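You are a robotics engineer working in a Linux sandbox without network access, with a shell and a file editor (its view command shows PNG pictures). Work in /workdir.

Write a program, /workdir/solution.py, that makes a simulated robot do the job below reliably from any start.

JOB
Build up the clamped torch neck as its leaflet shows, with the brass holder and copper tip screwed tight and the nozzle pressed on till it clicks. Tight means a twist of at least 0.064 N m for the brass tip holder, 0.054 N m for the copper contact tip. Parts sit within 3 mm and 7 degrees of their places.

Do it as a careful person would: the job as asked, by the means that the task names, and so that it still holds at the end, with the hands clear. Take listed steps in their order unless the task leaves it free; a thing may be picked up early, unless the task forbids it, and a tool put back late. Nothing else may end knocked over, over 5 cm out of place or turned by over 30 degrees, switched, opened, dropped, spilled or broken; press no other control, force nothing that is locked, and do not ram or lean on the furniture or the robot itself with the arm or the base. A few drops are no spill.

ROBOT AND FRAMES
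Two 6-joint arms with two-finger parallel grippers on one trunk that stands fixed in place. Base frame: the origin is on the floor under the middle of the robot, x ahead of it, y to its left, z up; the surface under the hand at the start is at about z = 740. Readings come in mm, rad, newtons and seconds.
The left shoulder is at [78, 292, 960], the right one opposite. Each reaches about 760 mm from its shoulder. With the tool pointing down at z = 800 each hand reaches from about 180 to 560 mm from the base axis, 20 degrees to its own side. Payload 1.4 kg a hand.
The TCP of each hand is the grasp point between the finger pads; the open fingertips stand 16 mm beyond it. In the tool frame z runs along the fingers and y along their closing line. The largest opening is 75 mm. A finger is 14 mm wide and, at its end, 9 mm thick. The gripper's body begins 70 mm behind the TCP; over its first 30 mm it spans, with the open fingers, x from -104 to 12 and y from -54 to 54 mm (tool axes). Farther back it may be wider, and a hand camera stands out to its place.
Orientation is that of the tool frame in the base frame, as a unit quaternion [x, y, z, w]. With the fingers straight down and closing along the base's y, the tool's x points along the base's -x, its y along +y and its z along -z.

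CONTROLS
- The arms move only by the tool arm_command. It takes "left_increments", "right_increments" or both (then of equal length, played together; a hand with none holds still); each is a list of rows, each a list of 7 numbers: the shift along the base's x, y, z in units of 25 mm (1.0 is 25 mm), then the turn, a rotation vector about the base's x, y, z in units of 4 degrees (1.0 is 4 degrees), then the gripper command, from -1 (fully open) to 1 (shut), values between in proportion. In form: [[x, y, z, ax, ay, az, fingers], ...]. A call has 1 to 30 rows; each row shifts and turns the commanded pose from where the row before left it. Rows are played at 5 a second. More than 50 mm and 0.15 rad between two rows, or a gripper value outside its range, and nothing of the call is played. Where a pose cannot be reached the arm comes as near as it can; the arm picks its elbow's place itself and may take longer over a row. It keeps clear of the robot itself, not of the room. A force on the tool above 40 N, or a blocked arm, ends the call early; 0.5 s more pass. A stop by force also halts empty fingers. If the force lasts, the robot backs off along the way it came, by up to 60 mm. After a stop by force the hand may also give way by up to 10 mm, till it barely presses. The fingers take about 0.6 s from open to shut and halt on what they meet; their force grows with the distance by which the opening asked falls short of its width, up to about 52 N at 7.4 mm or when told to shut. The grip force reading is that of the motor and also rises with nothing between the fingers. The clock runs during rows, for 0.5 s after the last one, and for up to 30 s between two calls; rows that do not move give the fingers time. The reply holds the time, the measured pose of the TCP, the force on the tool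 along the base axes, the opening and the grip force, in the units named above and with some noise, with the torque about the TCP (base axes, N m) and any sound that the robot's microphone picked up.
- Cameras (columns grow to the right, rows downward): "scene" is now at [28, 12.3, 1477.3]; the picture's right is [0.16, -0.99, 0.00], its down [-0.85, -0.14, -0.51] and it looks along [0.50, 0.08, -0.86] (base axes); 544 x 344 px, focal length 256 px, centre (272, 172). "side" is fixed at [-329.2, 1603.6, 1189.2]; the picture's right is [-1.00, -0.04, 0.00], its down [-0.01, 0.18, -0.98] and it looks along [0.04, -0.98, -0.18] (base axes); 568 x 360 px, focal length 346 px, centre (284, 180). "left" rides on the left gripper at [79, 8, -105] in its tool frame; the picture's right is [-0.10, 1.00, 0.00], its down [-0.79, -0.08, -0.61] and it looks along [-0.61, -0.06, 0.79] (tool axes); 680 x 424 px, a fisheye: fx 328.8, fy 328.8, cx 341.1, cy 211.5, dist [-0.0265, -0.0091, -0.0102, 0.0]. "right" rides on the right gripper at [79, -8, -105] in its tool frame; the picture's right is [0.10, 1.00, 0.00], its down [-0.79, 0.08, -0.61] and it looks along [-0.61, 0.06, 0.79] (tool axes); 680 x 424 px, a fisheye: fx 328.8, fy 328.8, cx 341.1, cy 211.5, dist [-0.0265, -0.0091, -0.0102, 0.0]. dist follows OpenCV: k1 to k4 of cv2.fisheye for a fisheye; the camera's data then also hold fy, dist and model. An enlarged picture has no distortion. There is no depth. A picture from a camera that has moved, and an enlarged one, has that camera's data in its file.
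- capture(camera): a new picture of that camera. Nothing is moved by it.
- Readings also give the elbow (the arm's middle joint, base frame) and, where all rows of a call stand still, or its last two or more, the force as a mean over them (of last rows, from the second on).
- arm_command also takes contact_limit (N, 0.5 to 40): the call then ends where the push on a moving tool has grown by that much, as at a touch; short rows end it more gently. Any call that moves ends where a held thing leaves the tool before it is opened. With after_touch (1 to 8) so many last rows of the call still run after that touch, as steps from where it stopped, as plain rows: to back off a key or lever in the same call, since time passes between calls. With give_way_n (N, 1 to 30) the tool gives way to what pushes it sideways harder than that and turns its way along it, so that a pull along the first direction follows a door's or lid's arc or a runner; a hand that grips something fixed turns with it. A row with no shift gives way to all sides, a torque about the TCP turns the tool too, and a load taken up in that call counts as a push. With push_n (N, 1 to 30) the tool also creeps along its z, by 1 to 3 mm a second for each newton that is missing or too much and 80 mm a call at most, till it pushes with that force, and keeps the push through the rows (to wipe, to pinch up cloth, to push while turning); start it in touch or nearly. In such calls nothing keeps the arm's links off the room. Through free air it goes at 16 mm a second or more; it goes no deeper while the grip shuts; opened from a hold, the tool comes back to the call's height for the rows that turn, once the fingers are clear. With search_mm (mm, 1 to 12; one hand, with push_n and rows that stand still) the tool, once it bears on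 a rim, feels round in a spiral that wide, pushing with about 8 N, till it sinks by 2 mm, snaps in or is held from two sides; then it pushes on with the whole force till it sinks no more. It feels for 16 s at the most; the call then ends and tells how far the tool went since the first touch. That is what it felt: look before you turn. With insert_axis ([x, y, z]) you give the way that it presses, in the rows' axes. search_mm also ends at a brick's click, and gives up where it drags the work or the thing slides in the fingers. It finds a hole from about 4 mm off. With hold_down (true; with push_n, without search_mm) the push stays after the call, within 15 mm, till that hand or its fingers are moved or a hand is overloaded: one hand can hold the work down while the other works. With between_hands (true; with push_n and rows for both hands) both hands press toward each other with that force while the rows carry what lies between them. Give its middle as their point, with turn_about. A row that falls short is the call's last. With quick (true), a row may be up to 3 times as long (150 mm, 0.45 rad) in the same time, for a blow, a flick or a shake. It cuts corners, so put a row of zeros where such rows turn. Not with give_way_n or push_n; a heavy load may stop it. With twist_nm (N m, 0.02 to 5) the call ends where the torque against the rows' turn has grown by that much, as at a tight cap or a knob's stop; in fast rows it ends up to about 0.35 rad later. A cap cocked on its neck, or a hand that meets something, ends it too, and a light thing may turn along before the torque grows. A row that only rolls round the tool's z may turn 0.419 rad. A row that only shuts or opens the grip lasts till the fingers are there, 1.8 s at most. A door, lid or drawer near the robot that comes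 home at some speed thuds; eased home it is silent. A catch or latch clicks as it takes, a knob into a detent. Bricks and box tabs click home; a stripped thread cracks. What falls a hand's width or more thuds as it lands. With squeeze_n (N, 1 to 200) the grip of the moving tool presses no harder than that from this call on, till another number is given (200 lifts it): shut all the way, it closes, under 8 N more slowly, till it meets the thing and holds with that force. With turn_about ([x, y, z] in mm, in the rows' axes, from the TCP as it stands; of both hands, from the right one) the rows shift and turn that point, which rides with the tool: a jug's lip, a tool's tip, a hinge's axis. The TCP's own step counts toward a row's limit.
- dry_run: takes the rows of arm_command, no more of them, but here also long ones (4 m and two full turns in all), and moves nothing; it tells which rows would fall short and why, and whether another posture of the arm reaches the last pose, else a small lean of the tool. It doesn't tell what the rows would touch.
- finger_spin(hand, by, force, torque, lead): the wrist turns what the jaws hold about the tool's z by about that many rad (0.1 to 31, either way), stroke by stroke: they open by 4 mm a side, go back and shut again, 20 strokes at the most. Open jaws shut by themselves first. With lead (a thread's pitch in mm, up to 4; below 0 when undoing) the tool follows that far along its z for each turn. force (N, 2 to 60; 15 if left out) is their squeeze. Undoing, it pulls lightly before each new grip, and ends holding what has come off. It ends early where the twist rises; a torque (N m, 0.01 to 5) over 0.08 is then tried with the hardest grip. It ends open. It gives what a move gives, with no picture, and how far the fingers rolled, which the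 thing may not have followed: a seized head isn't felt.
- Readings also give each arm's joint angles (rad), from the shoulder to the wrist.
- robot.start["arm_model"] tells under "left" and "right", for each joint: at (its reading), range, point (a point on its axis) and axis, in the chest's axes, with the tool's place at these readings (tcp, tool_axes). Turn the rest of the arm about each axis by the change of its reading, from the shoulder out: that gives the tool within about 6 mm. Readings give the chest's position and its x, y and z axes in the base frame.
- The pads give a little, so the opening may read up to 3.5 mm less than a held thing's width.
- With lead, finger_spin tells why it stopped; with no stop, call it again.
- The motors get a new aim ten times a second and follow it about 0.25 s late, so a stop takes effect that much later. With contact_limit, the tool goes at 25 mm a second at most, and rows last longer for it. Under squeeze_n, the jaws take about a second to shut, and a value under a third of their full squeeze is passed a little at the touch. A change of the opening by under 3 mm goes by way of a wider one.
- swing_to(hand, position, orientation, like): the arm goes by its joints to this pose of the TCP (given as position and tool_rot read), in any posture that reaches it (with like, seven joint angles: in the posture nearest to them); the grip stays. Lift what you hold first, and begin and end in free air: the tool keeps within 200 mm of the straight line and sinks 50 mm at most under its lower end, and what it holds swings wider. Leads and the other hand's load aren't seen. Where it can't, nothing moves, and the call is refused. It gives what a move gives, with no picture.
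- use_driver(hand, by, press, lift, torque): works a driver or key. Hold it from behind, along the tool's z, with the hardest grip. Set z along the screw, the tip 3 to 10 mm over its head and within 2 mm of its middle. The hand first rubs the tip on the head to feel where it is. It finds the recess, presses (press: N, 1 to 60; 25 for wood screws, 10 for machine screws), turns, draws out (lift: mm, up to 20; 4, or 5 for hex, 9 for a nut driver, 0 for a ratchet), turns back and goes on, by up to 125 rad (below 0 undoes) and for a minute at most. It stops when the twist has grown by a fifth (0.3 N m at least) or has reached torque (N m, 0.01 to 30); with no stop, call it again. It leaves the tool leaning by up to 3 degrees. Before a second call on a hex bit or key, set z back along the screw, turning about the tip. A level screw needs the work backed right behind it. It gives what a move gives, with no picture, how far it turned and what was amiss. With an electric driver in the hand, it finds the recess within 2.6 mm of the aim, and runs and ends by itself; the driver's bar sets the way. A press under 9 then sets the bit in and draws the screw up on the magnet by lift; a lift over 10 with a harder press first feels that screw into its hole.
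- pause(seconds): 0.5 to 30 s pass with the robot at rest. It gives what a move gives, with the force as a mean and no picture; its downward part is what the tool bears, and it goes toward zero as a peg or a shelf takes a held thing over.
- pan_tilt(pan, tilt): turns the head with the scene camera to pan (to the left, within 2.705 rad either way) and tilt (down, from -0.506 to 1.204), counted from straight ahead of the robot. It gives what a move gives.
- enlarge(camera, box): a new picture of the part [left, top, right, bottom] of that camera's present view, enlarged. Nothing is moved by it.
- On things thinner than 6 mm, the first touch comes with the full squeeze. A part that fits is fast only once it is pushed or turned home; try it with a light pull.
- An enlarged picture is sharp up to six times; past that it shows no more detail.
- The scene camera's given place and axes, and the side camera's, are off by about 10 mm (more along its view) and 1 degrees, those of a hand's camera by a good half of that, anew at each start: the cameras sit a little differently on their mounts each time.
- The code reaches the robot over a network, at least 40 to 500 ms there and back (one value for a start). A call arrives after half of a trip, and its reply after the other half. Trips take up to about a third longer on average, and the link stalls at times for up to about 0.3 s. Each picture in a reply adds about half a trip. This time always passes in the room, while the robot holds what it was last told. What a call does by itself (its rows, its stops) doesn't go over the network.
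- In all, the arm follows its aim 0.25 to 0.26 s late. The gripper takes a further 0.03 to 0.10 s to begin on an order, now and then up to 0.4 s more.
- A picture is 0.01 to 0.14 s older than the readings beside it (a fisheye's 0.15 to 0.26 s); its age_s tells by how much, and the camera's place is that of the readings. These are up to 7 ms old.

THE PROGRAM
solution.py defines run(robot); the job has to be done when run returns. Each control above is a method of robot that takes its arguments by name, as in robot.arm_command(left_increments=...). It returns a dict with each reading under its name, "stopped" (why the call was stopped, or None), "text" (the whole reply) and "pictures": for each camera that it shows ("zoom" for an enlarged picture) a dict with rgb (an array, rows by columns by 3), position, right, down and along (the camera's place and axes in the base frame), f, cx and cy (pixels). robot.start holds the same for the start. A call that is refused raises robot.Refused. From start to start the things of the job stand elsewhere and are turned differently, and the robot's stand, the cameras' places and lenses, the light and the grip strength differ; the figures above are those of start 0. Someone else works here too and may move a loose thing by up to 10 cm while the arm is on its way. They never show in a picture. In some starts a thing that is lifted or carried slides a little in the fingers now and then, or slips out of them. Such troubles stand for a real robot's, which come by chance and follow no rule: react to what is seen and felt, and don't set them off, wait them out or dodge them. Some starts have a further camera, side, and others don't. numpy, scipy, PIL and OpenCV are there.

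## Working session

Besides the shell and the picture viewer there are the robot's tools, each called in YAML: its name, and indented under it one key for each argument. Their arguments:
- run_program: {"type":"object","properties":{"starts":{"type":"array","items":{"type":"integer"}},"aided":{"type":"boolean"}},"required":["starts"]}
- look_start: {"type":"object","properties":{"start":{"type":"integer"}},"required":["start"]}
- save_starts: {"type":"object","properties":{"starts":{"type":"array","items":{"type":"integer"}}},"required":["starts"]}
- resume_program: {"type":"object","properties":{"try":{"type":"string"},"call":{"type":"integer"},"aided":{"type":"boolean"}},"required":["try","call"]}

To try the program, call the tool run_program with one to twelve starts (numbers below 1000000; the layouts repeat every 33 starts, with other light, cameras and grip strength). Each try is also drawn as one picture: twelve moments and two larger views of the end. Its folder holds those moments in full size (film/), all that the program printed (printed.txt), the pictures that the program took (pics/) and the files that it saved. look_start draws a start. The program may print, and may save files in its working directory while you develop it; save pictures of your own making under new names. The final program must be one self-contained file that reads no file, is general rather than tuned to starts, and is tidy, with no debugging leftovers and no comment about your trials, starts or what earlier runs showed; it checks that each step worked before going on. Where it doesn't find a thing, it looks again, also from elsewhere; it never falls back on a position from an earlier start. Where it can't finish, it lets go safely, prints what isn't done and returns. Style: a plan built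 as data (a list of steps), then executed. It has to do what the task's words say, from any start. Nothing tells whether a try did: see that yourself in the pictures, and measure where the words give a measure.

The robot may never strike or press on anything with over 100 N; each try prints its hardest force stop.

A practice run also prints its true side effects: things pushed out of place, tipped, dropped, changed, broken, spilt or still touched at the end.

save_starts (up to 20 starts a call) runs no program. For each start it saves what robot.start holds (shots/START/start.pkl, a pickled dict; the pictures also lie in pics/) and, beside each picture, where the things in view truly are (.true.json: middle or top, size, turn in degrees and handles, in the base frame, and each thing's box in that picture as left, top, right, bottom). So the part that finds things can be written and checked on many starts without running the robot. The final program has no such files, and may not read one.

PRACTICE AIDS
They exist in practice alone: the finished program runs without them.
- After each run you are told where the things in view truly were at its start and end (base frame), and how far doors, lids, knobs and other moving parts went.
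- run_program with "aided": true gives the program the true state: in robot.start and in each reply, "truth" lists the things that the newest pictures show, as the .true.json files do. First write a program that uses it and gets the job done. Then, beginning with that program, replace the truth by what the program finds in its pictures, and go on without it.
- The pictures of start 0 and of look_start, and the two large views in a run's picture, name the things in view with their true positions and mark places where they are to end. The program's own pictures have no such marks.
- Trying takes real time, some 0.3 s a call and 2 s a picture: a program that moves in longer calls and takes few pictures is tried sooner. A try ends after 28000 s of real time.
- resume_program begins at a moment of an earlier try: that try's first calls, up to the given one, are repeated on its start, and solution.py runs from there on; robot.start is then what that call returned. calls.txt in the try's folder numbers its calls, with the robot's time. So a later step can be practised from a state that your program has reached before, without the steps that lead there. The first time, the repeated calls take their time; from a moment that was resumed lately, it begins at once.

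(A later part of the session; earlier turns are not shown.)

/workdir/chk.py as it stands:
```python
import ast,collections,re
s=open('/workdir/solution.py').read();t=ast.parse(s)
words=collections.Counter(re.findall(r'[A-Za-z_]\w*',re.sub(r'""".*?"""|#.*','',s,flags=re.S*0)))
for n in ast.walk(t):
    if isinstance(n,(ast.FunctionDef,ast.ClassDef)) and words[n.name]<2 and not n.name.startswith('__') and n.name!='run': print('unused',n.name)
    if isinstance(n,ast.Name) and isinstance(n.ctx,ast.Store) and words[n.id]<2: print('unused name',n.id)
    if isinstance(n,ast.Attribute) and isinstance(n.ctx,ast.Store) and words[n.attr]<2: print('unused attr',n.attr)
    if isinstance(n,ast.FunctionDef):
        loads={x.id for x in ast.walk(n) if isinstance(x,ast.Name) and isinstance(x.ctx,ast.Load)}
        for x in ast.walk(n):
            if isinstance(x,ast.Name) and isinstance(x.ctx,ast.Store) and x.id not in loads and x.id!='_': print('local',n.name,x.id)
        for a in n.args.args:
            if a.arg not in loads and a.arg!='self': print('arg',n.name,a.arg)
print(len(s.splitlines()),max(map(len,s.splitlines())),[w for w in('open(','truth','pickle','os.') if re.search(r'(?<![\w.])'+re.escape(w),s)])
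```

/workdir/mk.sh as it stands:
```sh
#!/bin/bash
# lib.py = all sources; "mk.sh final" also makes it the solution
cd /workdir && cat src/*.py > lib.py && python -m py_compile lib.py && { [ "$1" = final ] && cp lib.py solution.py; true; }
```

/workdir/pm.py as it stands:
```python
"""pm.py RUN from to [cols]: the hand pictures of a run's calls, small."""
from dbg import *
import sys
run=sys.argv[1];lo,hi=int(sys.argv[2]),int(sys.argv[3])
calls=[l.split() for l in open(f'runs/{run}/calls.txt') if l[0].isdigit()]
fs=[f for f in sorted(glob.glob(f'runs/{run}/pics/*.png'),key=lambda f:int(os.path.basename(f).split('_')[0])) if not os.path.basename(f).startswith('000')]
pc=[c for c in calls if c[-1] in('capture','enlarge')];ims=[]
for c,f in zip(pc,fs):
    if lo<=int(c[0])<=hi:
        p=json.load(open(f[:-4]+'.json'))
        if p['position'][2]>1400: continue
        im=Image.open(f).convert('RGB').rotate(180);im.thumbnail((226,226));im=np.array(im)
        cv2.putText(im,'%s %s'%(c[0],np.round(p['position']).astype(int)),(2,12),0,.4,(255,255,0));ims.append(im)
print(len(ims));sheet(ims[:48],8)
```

run_program:
  starts: [330,331,335,336,338,339,341,342,343,346,348,349]

```text
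start 330: the program ran to its end; ended at 894 s after 545 calls; force stops 0; side effects: none; picture: runs/070_start330/film.png
truly, at the start (base frame, mm): insulator ring middle [408.0, 93.0, 746.0], turned -136.0 degrees; gas diffuser middle [459.0, 75.0, 752.0], turned -45.0 degrees; brass tip holder middle [443.0, -22.0, 765.0], turned -133.0 degrees; copper contact tip middle [357.0, -93.0, 757.0], turned 73.0 degrees; conical nozzle middle [393.0, 172.0, 778.0], turned 147.0 degrees; yellow control lead middle [407.0, -370.0, 745.0]; blue peg board middle [421.0, -129.0, 753.0], turned -94.0 degrees; yellow plug middle [523.0, -340.0, 749.0], turned -90.0 degrees; black power lead middle [408.0, -505.0, 746.0]; yellow plug middle [523.0, -400.0, 749.0], turned -90.0 degrees; black plug middle [523.0, -475.0, 751.0], turned -90.0 degrees; black plug middle [523.0, -535.0, 751.0], turned -90.0 degrees
truly, at the end (base frame, mm): insulator ring middle [556.0, -25.0, 861.0], turned -108.0 degrees; gas diffuser middle [555.0, -25.0, 895.0], turned -17.0 degrees; brass tip holder middle [556.0, -25.0, 896.0], turned -77.0 degrees; copper contact tip middle [556.0, -25.0, 918.0], turned 70.0 degrees; conical nozzle middle [555.0, -25.0, 905.0], turned 161.0 degrees
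Done: raise the arms out of the head's view
Done: find the neck and the parts
Done: slide the insulator ring over the neck
Done: set the brass tip holder on the stud
Done: screw the brass tip holder tight
Done: slide the gas diffuser over the holder
Done: set the copper contact tip in the holder
The copper contact tip resists a twist of 0.121 N m.
Done: screw the copper contact tip tight
Done: slide the nozzle over the tip
Done: press the nozzle on till it clicks
Done: take the hands away

start 331: the program ran to its end; ended at 817 s after 537 calls; force stops 0; side effects: none; picture: runs/070_start331/film.png
truly, at the start (base frame, mm): insulator ring middle [404.0, 42.0, 758.0], turned -78.0 degrees; gas diffuser middle [493.0, 102.0, 752.0], turned -126.0 degrees; brass tip holder middle [356.0, 111.0, 753.0], turned 148.0 degrees; copper contact tip middle [354.0, -200.0, 757.0], turned -112.0 degrees; conical nozzle middle [385.0, 270.0, 778.0], turned 110.0 degrees; blue peg board middle [427.0, 70.0, 753.0], turned -88.0 degrees; yellow control lead middle [407.0, -270.0, 745.0]; yellow plug middle [523.0, -240.0, 749.0], turned -90.0 degrees; yellow plug middle [523.0, -300.0, 749.0], turned -90.0 degrees
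truly, at the end (base frame, mm): insulator ring middle [557.0, 75.0, 861.0], turned -104.0 degrees; gas diffuser middle [555.0, 75.0, 895.0], turned -123.0 degrees; brass tip holder middle [556.0, 75.0, 896.0], turned 171.0 degrees; copper contact tip middle [556.0, 75.0, 918.0], turned -48.0 degrees; conical nozzle middle [555.0, 75.0, 905.0], turned 53.0 degrees
Done: raise the arms out of the head's view
Done: find the neck and the parts
Done: slide the insulator ring over the neck
Done: set the brass tip holder on the stud
Done: screw the brass tip holder tight
Done: slide the gas diffuser over the holder
Done: set the copper contact tip in the holder
The copper contact tip resists a twist of 0.129 N m.
Done: screw the copper contact tip tight
Done: slide the nozzle over the tip
Done: press the nozzle on till it clicks
Done: take the hands away

start 335: the program ran to its end; ended at 800 s after 572 calls; force stops 0; side effects: none; picture: runs/070_start335/film.png
truly, at the start (base frame, mm): insulator ring middle [492.0, 225.0, 746.0], turned -125.0 degrees; gas diffuser middle [492.0, 44.0, 752.0], turned 151.0 degrees; brass tip holder middle [462.0, 100.0, 753.0], turned -180.0 degrees; copper contact tip middle [441.0, -86.0, 757.0], turned 150.0 degrees; conical nozzle middle [319.0, 116.0, 778.0], turned 14.0 degrees; black power lead middle [408.0, -305.0, 746.0]; black plug middle [523.0, -275.0, 751.0], turned -90.0 degrees; black plug middle [523.0, -335.0, 751.0], turned -90.0 degrees; yellow control lead middle [407.0, -170.0, 745.0]; yellow plug middle [523.0, -200.0, 749.0], turned -90.0 degrees; red plug middle [523.0, -410.0, 748.0], turned -90.0 degrees; yellow plug middle [523.0, -140.0, 749.0], turned -90.0 degrees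; blue peg board middle [406.0, 155.0, 753.0], turned -90.0 degrees
truly, at the end (base frame, mm): insulator ring middle [557.0, 175.0, 861.0], turned -46.0 degrees; gas diffuser middle [556.0, 175.0, 895.0], turned 138.0 degrees; brass tip holder middle [556.0, 175.0, 896.0], turned -118.0 degrees; copper contact tip middle [556.0, 175.0, 918.0], turned 137.0 degrees; conical nozzle middle [556.0, 175.0, 905.0], turned 101.0 degrees
Done: raise the arms out of the head's view
Done: find the neck and the parts
Trouble: the insulator ring is not where it was.
Done: slide the insulator ring over the neck
Done: set the brass tip holder on the stud
Done: screw the brass tip holder tight
Done: slide the gas diffuser over the holder
Done: set the copper contact tip in the holder
The copper contact tip resists a twist of 0.193 N m.
Done: screw the copper contact tip tight
Done: slide the nozzle over the tip
Done: press the nozzle on till it clicks
Done: take the hands away

start 336: the program ran to its end; ended at 1056 s after 619 calls; force stops 0; side effects: none; picture: runs/070_start336/film.png
truly, at the start (base frame, mm): insulator ring middle [357.0, -151.0, 754.0], turned -169.0 degrees; gas diffuser middle [309.0, 69.0, 752.0], turned -8.0 degrees; brass tip holder middle [424.0, 60.0, 753.0], turned -175.0 degrees; copper contact tip middle [339.0, -254.0, 757.0], turned 88.0 degrees; conical nozzle middle [284.0, 152.0, 778.0], turned -40.0 degrees; yellow control lead middle [357.0, -320.0, 745.0]; blue peg board middle [368.0, 16.0, 753.0], turned -92.0 degrees; yellow plug middle [473.0, -290.0, 749.0], turned -90.0 degrees; yellow plug middle [473.0, -350.0, 749.0], turned -90.0 degrees; black power lead middle [358.0, -455.0, 746.0];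 black plug middle [473.0, -425.0, 751.0], turned -90.0 degrees; black plug middle [473.0, -485.0, 751.0], turned -90.0 degrees
truly, at the end (base frame, mm): insulator ring middle [506.0, 25.0, 861.0], turned -82.0 degrees; gas diffuser middle [506.0, 25.0, 895.0], turned -34.0 degrees; brass tip holder middle [506.0, 25.0, 896.0], turned 171.0 degrees; copper contact tip middle [506.0, 25.0, 918.0], turned 133.0 degrees; conical nozzle middle [506.0, 25.0, 905.0], turned 16.0 degrees
Done: raise the arms out of the head's view
Done: find the neck and the parts
Done: slide the insulator ring over the neck
Done: set the brass tip holder on the stud
Done: screw the brass tip holder tight
Done: slide the gas diffuser over the holder
Done: set the copper contact tip in the holder
The copper contact tip resists a twist of 0.195 N m.
Done: screw the copper contact tip tight
Trouble: the left arm stopped short: stopped in row 15 (left hand): the held thing left the tool; the commanded pose is now the measured one.
Done: slide the nozzle over the tip
Done: press the nozzle on till it clicks
Done: take the hands away

start 338: the program ran to its end; ended at 1097 s after 645 calls; force stops 0; side effects: none; picture: runs/070_start338/film.png
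truly, at the start (base frame, mm): insulator ring middle [401.0, 63.0, 753.0], turned 15.0 degrees; gas diffuser middle [371.0, 44.0, 750.0], turned -130.0 degrees; brass tip holder middle [563.0, 71.0, 753.0], turned -97.0 degrees; copper contact tip middle [291.0, -100.0, 757.0], turned 93.0 degrees; conical nozzle middle [373.0, 113.0, 778.0], turned 114.0 degrees; yellow plug middle [271.0, -257.0, 749.0], turned -135.0 degrees; yellow control lead middle [168.0, -196.0, 745.0]; yellow plug middle [229.0, -299.0, 749.0], turned -135.0 degrees; blue peg board middle [453.0, 71.0, 753.0], turned -128.0 degrees; black plug middle [176.0, -352.0, 751.0], turned -135.0 degrees; black power lead middle [73.0, -292.0, 746.0]; leaflet middle [647.0, -212.0, 873.0], turned -116.0 degrees; black plug middle [133.0, -395.0, 751.0], turned -135.0 degrees
truly, at the end (base frame, mm): insulator ring middle [517.0, -58.0, 861.0], turned -108.0 degrees; gas diffuser middle [517.0, -57.0, 895.0], turned -106.0 degrees; brass tip holder middle [517.0, -57.0, 896.0], turned -103.0 degrees; copper contact tip middle [517.0, -57.0, 918.0], turned 34.0 degrees; conical nozzle middle [516.0, -58.0, 905.0], turned -26.0 degrees
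Done: raise the arms out of the head's view
Done: find the neck and the parts
Done: slide the insulator ring over the neck
Done: set the brass tip holder on the stud
Done: screw the brass tip holder tight
Done: slide the gas diffuser over the holder
Done: set the copper contact tip in the holder
The copper contact tip resists a twist of 0.132 N m.
Done: screw the copper contact tip tight
Trouble: the right arm stopped short: stopped in row 10 (right hand): the held thing left the tool; the commanded pose is now the measured one.
Done: slide the nozzle over the tip
Done: press the nozzle on till it clicks
Done: take the hands away

start 339: the program ran to its end; ended at 752 s after 535 calls; force stops 0; side effects: none; picture: runs/070_start339/film.png
truly, at the start (base frame, mm): insulator ring middle [339.0, -51.0, 758.0], turned 114.0 degrees; gas diffuser middle [577.0, 103.0, 752.0], turned -148.0 degrees; brass tip holder middle [390.0, -112.0, 753.0], turned 21.0 degrees; copper contact tip middle [337.0, -186.0, 757.0], turned -94.0 degrees; conical nozzle middle [319.0, 43.0, 778.0], turned -48.0 degrees; yellow plug middle [271.0, -257.0, 749.0], turned -135.0 degrees; yellow control lead middle [168.0, -196.0, 745.0]; yellow plug middle [229.0, -299.0, 749.0], turned -135.0 degrees; black plug middle [176.0, -352.0, 751.0], turned -135.0 degrees; blue peg board middle [430.0, 58.0, 753.0], turned -136.0 degrees; leaflet middle [676.0, -219.0, 873.0], turned -139.0 degrees
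truly, at the end (base frame, mm): insulator ring middle [517.0, -57.0, 861.0], turned 111.0 degrees; brass tip holder middle [517.0, -57.0, 896.0], turned 20.0 degrees; copper contact tip middle [517.0, -57.0, 918.0], turned -23.0 degrees; conical nozzle middle [517.0, -57.0, 905.0], turned -79.0 degrees
Done: raise the arms out of the head's view
Done: find the neck and the parts
Done: slide the insulator ring over the neck
Done: set the brass tip holder on the stud
Done: screw the brass tip holder tight
Done: slide the gas diffuser over the holder
Done: set the copper contact tip in the holder
The copper contact tip resists a twist of 0.119 N m.
Done: screw the copper contact tip tight
Done: slide the nozzle over the tip
Done: press the nozzle on till it clicks
Done: take the hands away

start 341: the program ran to its end; ended at 881 s after 594 calls; force stops 0; side effects: none; picture: runs/070_start341/film.png
truly, at the start (base frame, mm): insulator ring middle [542.0, 195.0, 746.0], turned -160.0 degrees; gas diffuser middle [397.0, 74.0, 752.0], turned -80.0 degrees; brass tip holder middle [417.0, -107.0, 765.0], turned 86.0 degrees; copper contact tip middle [578.0, 140.0, 757.0], turned 17.0 degrees; conical nozzle middle [286.0, -25.0, 778.0], turned -122.0 degrees; yellow control lead middle [238.0, -196.0, 745.0]; blue peg board middle [430.0, -61.0, 753.0], turned -139.0 degrees; yellow plug middle [342.0, -257.0, 749.0], turned -135.0 degrees; yellow plug middle [299.0, -299.0, 749.0], turned -135.0 degrees; black power lead middle [143.0, -292.0, 746.0]; black plug middle [246.0, -352.0, 751.0], turned -135.0 degrees; black plug middle [204.0, -395.0, 751.0], turned -135.0 degrees
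truly, at the end (base frame, mm): insulator ring middle [588.0, -58.0, 861.0], turned 165.0 degrees; gas diffuser middle [588.0, -57.0, 895.0], turned -70.0 degrees; brass tip holder middle [588.0, -57.0, 896.0], turned 41.0 degrees; copper contact tip middle [588.0, -57.0, 918.0], turned 14.0 degrees; conical nozzle middle [588.0, -58.0, 905.0], turned 174.0 degrees
Done: raise the arms out of the head's view
Done: find the neck and the parts
Done: slide the insulator ring over the neck
Done: set the brass tip holder on the stud
Done: screw the brass tip holder tight
Done: slide the gas diffuser over the holder
Done: set the copper contact tip in the holder
The copper contact tip resists a twist of 0.133 N m.
Done: screw the copper contact tip tight
Done: slide the nozzle over the tip
Done: press the nozzle on till it clicks
Done: take the hands away

start 342: the program ran to its end; ended at 1633 s after 1002 calls; force stops 2, the hardest at 40 N; side effects: none; picture: runs/070_start342/film.png
truly, at the start (base frame, mm): insulator ring middle [578.0, 41.0, 746.0], turned -51.0 degrees; gas diffuser middle [465.0, -35.0, 752.0], turned -115.0 degrees; brass tip holder middle [336.0, -61.0, 746.0], turned -132.0 degrees; copper contact tip middle [418.0, 0.0, 757.0], turned -154.0 degrees; conical nozzle middle [313.0, 69.0, 778.0], turned -87.0 degrees; yellow plug middle [271.0, -257.0, 749.0], turned -135.0 degrees; blue peg board middle [375.0, 37.0, 753.0], turned -136.0 degrees; yellow control lead middle [168.0, -196.0, 745.0]; yellow plug middle [229.0, -299.0, 749.0], turned -135.0 degrees; black plug middle [176.0, -352.0, 751.0], turned -135.0 degrees; black power lead middle [73.0, -292.0, 746.0]; leaflet middle [617.0, -199.0,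 873.0], turned -140.0 degrees
truly, at the end (base frame, mm): insulator ring middle [518.0, -57.0, 861.0], turned -27.0 degrees; gas diffuser middle [516.0, -57.0, 895.0], turned -89.0 degrees; brass tip holder middle [517.0, -57.0, 896.0], turned -170.0 degrees; copper contact tip middle [517.0, -57.0, 918.0], turned -127.0 degrees; conical nozzle middle [516.0, -58.0, 905.0], turned -119.0 degrees
Done: raise the arms out of the head's view
Done: find the neck and the parts
Done: slide the insulator ring over the neck
Done: set the brass tip holder on the stud
Trouble: the brass tip holder is upside down.
Trouble: the right arm stopped short: stopped in row 5 (right hand): the force on the tool passed its limit at 40 N (the readings are from after the stop); the commanded pose is now the measured one.
Trouble: the right arm stopped short: stopped in row 5 (right hand): the force on the tool passed its limit at 40 N (the readings are from after the stop); the commanded pose is now the measured one.
Done: screw the brass tip holder tight
Done: slide the gas diffuser over the holder
Done: set the copper contact tip in the holder
The copper contact tip resists a twist of 0.165 N m.
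Done: screw the copper contact tip tight
Done: slide the nozzle over the tip
Done: press the nozzle on till it clicks
Done: take the hands away

start 343: the program ran to its end; ended at 796 s after 577 calls; force stops 0; side effects: none; picture: runs/070_start343/film.png
truly, at the start (base frame, mm): insulator ring middle [260.0, -447.0, 746.0], turned 162.0 degrees; gas diffuser middle [388.0, -110.0, 752.0], turned -143.0 degrees; brass tip holder middle [525.0, -177.0, 753.0], turned -5.0 degrees; copper contact tip middle [523.0, -245.0, 757.0], turned -134.0 degrees; conical nozzle middle [362.0, -331.0, 778.0], turned 110.0 degrees; blue peg board middle [361.0, -213.0, 753.0], turned -135.0 degrees; yellow plug middle [236.0, -505.0, 749.0], turned -135.0 degrees; yellow control lead middle [132.0, -443.0, 745.0]; yellow plug middle [193.0, -547.0, 749.0], turned -135.0 degrees; leaflet middle [619.0, -490.0, 873.0], turned -136.0 degrees; black plug middle [140.0, -600.0, 751.0], turned -135.0 degrees; black power lead middle [37.0, -539.0, 746.0]
truly, at the end (base frame, mm): insulator ring middle [482.0, -305.0, 861.0], turned -93.0 degrees; gas diffuser middle [481.0, -304.0, 895.0], turned 174.0 degrees; brass tip holder middle [482.0, -305.0, 896.0], turned -43.0 degrees; copper contact tip middle [482.0, -305.0, 918.0], turned -58.0 degrees; conical nozzle middle [481.0, -305.0, 905.0], turned 79.0 degrees
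Done: raise the arms out of the head's view
Done: find the neck and the parts
Done: slide the insulator ring over the neck
Done: set the brass tip holder on the stud
Done: screw the brass tip holder tight
Trouble: the gas diffuser is not where it was.
Done: slide the gas diffuser over the holder
Done: set the copper contact tip in the holder
The copper contact tip resists a twist of 0.137 N m.
Done: screw the copper contact tip tight
Done: slide the nozzle over the tip
Done: press the nozzle on till it clicks
Done: take the hands away

start 346: the program ran to its end; ended at 1155 s after 680 calls; force stops 0; side effects: none; picture: runs/070_start346/film.png
truly, at the start (base frame, mm): insulator ring middle [262.0, 278.0, 746.0], turned 15.0 degrees; gas diffuser middle [332.0, 432.0, 752.0], turned 55.0 degrees; brass tip holder middle [389.0, 335.0, 753.0], turned -73.0 degrees; copper contact tip middle [192.0, 368.0, 757.0], turned -77.0 degrees; conical nozzle middle [361.0, 288.0, 790.0], turned 16.0 degrees; blue peg board middle [319.0, 326.0, 753.0], turned -45.0 degrees; black power lead middle [645.0, 2.0, 746.0]; yellow control lead middle [549.0, 97.0, 745.0]
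truly, at the end (base frame, mm): insulator ring middle [411.0, 446.0, 861.0], turned 141.0 degrees; gas diffuser middle [410.0, 446.0, 895.0], turned 14.0 degrees; brass tip holder middle [411.0, 446.0, 896.0], turned -23.0 degrees; copper contact tip middle [411.0, 446.0, 918.0], turned -40.0 degrees; conical nozzle middle [411.0, 446.0, 905.0], turned -1.0 degrees
Done: raise the arms out of the head's view
Done: find the neck and the parts
Trouble: the insulator ring lies badly in the fingers.
Done: slide the insulator ring over the neck
Done: set the brass tip holder on the stud
Done: screw the brass tip holder tight
Done: slide the gas diffuser over the holder
Done: set the copper contact tip in the holder
The copper contact tip resists a twist of 0.070 N m.
The copper contact tip resists a twist of 0.139 N m.
Done: screw the copper contact tip tight
Done: slide the nozzle over the tip
Done: press the nozzle on till it clicks
Done: take the hands away

start 348: the program ran to its end; ended at 429 s after 280 calls; force stops 12, the hardest at 47 N; side effects: none; picture: runs/070_start348/film.png
truly, at the start (base frame, mm): insulator ring middle [345.0, 268.0, 746.0], turned 146.0 degrees; gas diffuser middle [283.0, -74.0, 752.0], turned -110.0 degrees; brass tip holder middle [341.0, -14.0, 746.0], turned -123.0 degrees; copper contact tip middle [464.0, 254.0, 757.0], turned 114.0 degrees; conical nozzle middle [450.0, 165.0, 778.0], turned 77.0 degrees; black plug middle [473.0, -325.0, 751.0], turned -90.0 degrees; black power lead middle [358.0, -355.0, 746.0]; yellow plug middle [473.0, -250.0, 749.0], turned -90.0 degrees; yellow control lead middle [357.0, -220.0, 745.0]; black plug middle [473.0, -385.0, 751.0], turned -90.0 degrees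; yellow plug middle [473.0, -190.0, 749.0], turned -90.0 degrees; red plug middle [473.0, -460.0, 748.0], turned -90.0 degrees; blue peg board middle [383.0, 14.0, 753.0], turned -89.0 degrees; leaflet middle [698.0, 92.0, 873.0], turned -73.0 degrees
truly, at the end (base frame, mm): insulator ring middle [506.0, 125.0, 861.0], turned 81.0 degrees; gas diffuser middle [283.0, -74.0, 752.0], turned -110.0 degrees; brass tip holder middle [506.0, 125.0, 899.0], turned -146.0 degrees; copper contact tip middle [464.0, 254.0, 757.0], turned 114.0 degrees; conical nozzle middle [450.0, 165.0, 778.0], turned 77.0 degrees
nded pose is now the measured one.
Trouble: the left arm stopped short: stopped in row 5 (left hand): the force on the tool passed its limit at 45 N (the readings are from after the stop); the commanded pose is now the measured one.
Trouble: the left arm stopped short: stopped in row 3 (left hand): the force on the tool passed its limit at 44 N (the readings are from after the stop); the commanded pose is now the measured one.
Trouble: the left arm stopped short: stopped in row 5 (left hand): the force on the tool passed its limit at 45 N (the readings are from after the stop); the commanded pose is now the measured one.
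Trouble: the left arm stopped short: stopped in row 4 (left hand): the force on the tool passed its limit at 47 N (the readings are from after the stop); the commanded pose is now the measured one.
Trouble: the left arm stopped short: stopped in row 4 (left hand): the force on the tool passed its limit at 44 N (the readings are from after the stop); the commanded pose is now the measured one.
Trouble: the left arm stopped short: stopped in row 4 (left hand): the force on the tool passed its limit at 42 N (the readings are from after the stop); the commanded pose is now the measured one.
Trouble: the left arm stopped short: stopped in row 5 (left hand): the force on the tool passed its limit at 41 N (the readings are from after the stop); the commanded pose is now the measured one.
Trouble: the left arm stopped short: stopped in row 4 (left hand): the force on the tool passed its limit at 40 N (the readings are from after the stop); the commanded pose is now the measured one.
Trouble: the left arm stopped short: stopped in row 4 (left hand): the force on the tool passed its limit at 40 N (the readings are from after the stop); the commanded pose is now the measured one.
Trouble: the left arm stopped short: stopped in row 5 (left hand): the force on the tool passed its limit at 40 N (the readings are from after the stop); the commanded pose is now the measured one.
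Trouble: the left arm stopped short: stopped in row 4 (left hand): the force on the tool passed its limit at 40 N (the readings are from after the stop); the commanded pose is now the measured one.
Not done: set the brass tip holder on the stud; screw the brass tip holder tight; slide the gas diffuser over the holder; set the copper contact tip in the holder; screw the copper contact tip tight; slide the nozzle over the tip; press the nozzle on till it clicks; take the hands away

start 349: the program ran to its end; ended at 966 s after 570 calls; force stops 0; side effects: none; picture: runs/070_start349/film.png
truly, at the start (base frame, mm): insulator ring middle [364.0, 28.0, 746.0], turned 31.0 degrees; gas diffuser middle [410.0, -143.0, 752.0], turned 83.0 degrees; brass tip holder middle [553.0, 55.0, 753.0], turned -130.0 degrees; copper contact tip middle [452.0, 124.0, 757.0], turned -41.0 degrees; conical nozzle middle [519.0, 123.0, 790.0], turned 97.0 degrees; yellow control lead middle [238.0, -196.0, 745.0]; yellow plug middle [342.0, -257.0, 749.0], turned -135.0 degrees; yellow plug middle [299.0, -299.0, 749.0], turned -135.0 degrees; black power lead middle [143.0, -292.0, 746.0]; black plug middle [246.0, -352.0, 751.0], turned -135.0 degrees; blue peg board middle [467.0, 35.0, 753.0], turned -135.0 degrees; black plug middle [204.0, -395.0, 751.0], turned -135.0 degrees
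truly, at the end (base frame, mm): insulator ring middle [587.0, -57.0, 861.0], turned 26.0 degrees; gas diffuser middle [588.0, -58.0, 895.0], turned 168.0 degrees; brass tip holder middle [588.0, -57.0, 896.0], turned -123.0 degrees; copper contact tip middle [588.0, -57.0, 918.0], turned -16.0 degrees; conical nozzle middle [588.0, -57.0, 905.0], turned 91.0 degrees
Done: raise the arms out of the head's view
Done: find the neck and the parts
Done: slide the insulator ring over the neck
Done: set the brass tip holder on the stud
Done: screw the brass tip holder tight
Trouble: the gas diffuser is not where it was.
Done: slide the gas diffuser over the holder
Done: set the copper contact tip in the holder
The copper contact tip resists a twist of 0.154 N m.
Done: screw the copper contact tip tight
Done: slide the nozzle over the tip
Done: press the nozzle on till it clicks
Done: take the hands away
```

```bash
cd /workdir; cmp solution.py old/final_v5.py && echo "solution is v5"; cut -c1-110 runs/070_start348/printed.txt | head -8; sed -n 150,280p runs/070_start348/calls.txt | awk '{printf "%s:%s ",$1,substr($4,1,3)}'; echo; python pm.py 070_start348 130 280
```

```text
solution is v5
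Done: raise the arms out of the head's view
Done: find the neck and the parts
Done: slide the insulator ring over the neck
Trouble: the brass tip holder lies badly in the fingers.
Trouble: the left arm stopped short: stopped in row 4 (left hand): the force on the tool passed its limit at 4
Trouble: the left arm stopped short: stopped in row 5 (left hand): the force on the tool passed its limit at 4
Trouble: the left arm stopped short: stopped in row 3 (left hand): the force on the tool passed its limit at 4
Trouble: the left arm stopped short: stopped in row 5 (left hand): the force on the tool passed its limit at 4
150:arm 151:pau 152:enl 153:arm 154:arm 155:pau 156:enl 157:arm 158:arm 159:arm 160:arm 161:arm 162:arm 163:arm 164:arm 165:arm 166:pau 167:enl 168:dry 169:arm 170:arm 171:pau 172:enl 173:enl 174:arm 175:pau 176:enl 177:enl 178:arm 179:arm 180:pau 181:enl 182:enl 183:arm 184:arm 185:arm 186:pau 187:enl 188:arm 189:dry 190:arm 191:dry 192:arm 193:pau 194:enl 195:arm 196:arm 197:arm 198:arm 199:arm 200:arm 201:arm 202:arm 203:arm 204:arm 205:arm 206:arm 207:arm 208:arm 209:pau 210:arm 211:dry 212:arm 213:dry 214:arm 215:pau 216:enl 217:arm 218:arm 219:pau 220:enl 221:arm 222:arm 223:arm 224:arm 225:arm 226:arm 227:arm 228:arm 229:arm 230:pau 231:enl 232:dry 233:arm 234:pau 235:enl 236:enl 237:arm 238:pau 239:enl 240:enl 241:arm 242:arm 243:pau 244:enl 245:enl 246:arm 247:arm 248:arm 249:pau 250:enl 251:arm 252:dry 253:arm 254:dry 255:arm 256:dry 257:arm 258:dry 259:arm 260:dry 261:arm 262:dry 263:arm 264:dry 265:arm 266:dry 267:arm 268:dry 269:arm 270:dry 271:arm 272:arm 273:dry 274:arm 275:arm 276:dry 277:arm 278:dry 279:arm 280:arm 
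21
```

View /workdir/v/a.png

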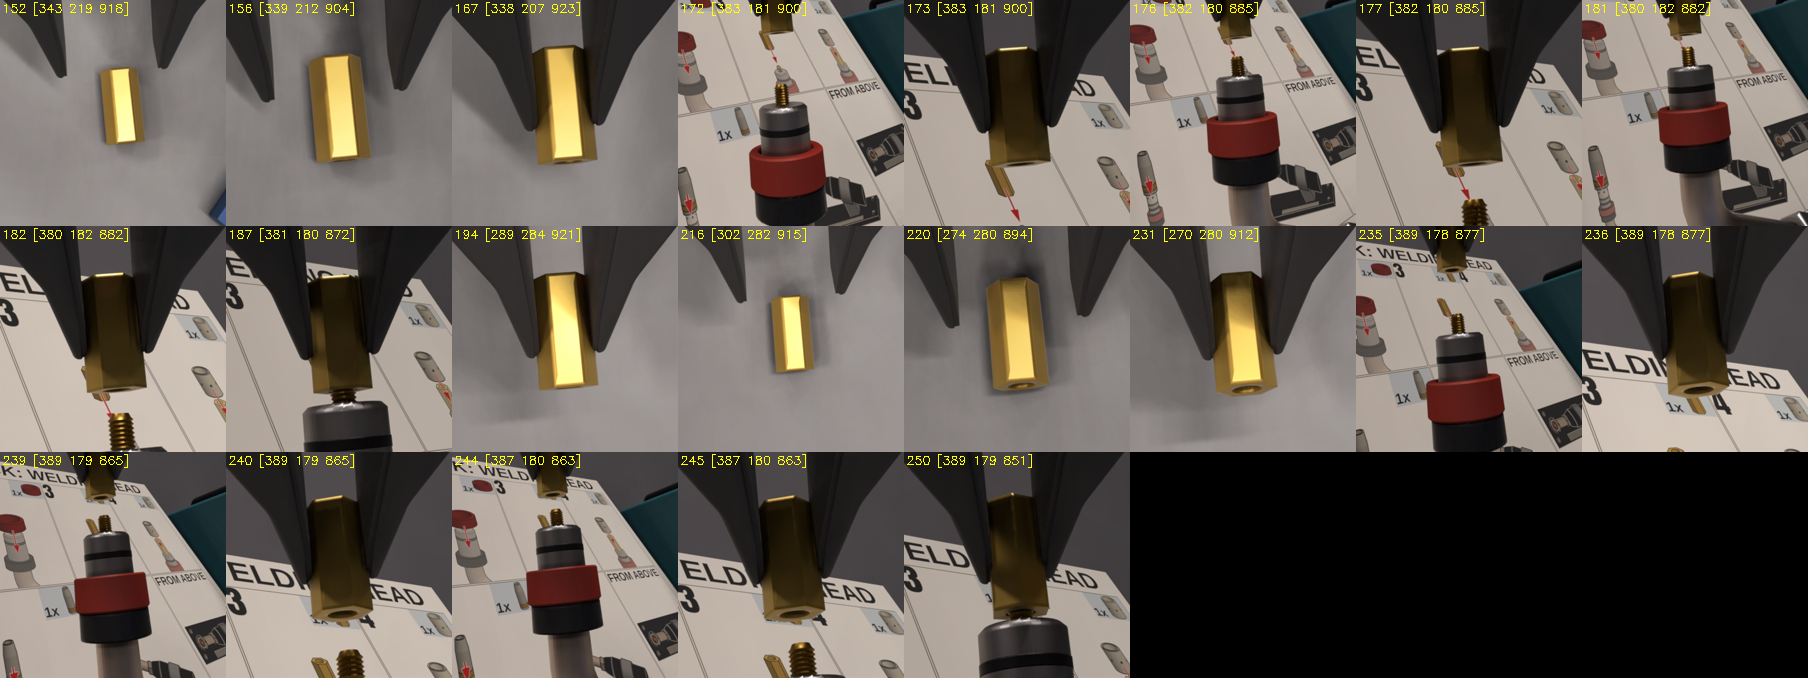

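```bash
cd /workdir && cp old/src_v4final/k_work.py src/k_work.py && ./mk.sh final && diff solution.py old/final_v4.py; python chk.py; grep -n "open(" solution.py | grep -v -E "\.open\(|def open"; cp solution.py old/final_v6.py; cp -r src old/src_v6final
```

```text
1645,1646c1645,1646
< def resting_place(arm, part, hold, good=lambda foot: True, gap=0.0):
<     """The grasp with which a held part can be left at a good place, gap over the table; standing, if that can be."""
---
> def resting_place(arm, part, hold, good=lambda foot: True):
>     """The grasp with which a held part can be left at a good place on the table; standing, if that can be done."""
1654c1654
<         foot = part.about(spot + (part.depth(R) + gap) * UP, R)
---
>         foot = part.about(spot + part.depth(R) * UP, R)
2107,2108c2107
<                 places = (resting_place(arm, arm.load, arm.hold, gap=gap) for gap in (0, 3, 7, 14, 28))
<                 place = next(filter(None, places), None)
---
>                 place = resting_place(arm, arm.load, arm.hold)
2162 120 ['open(']
```

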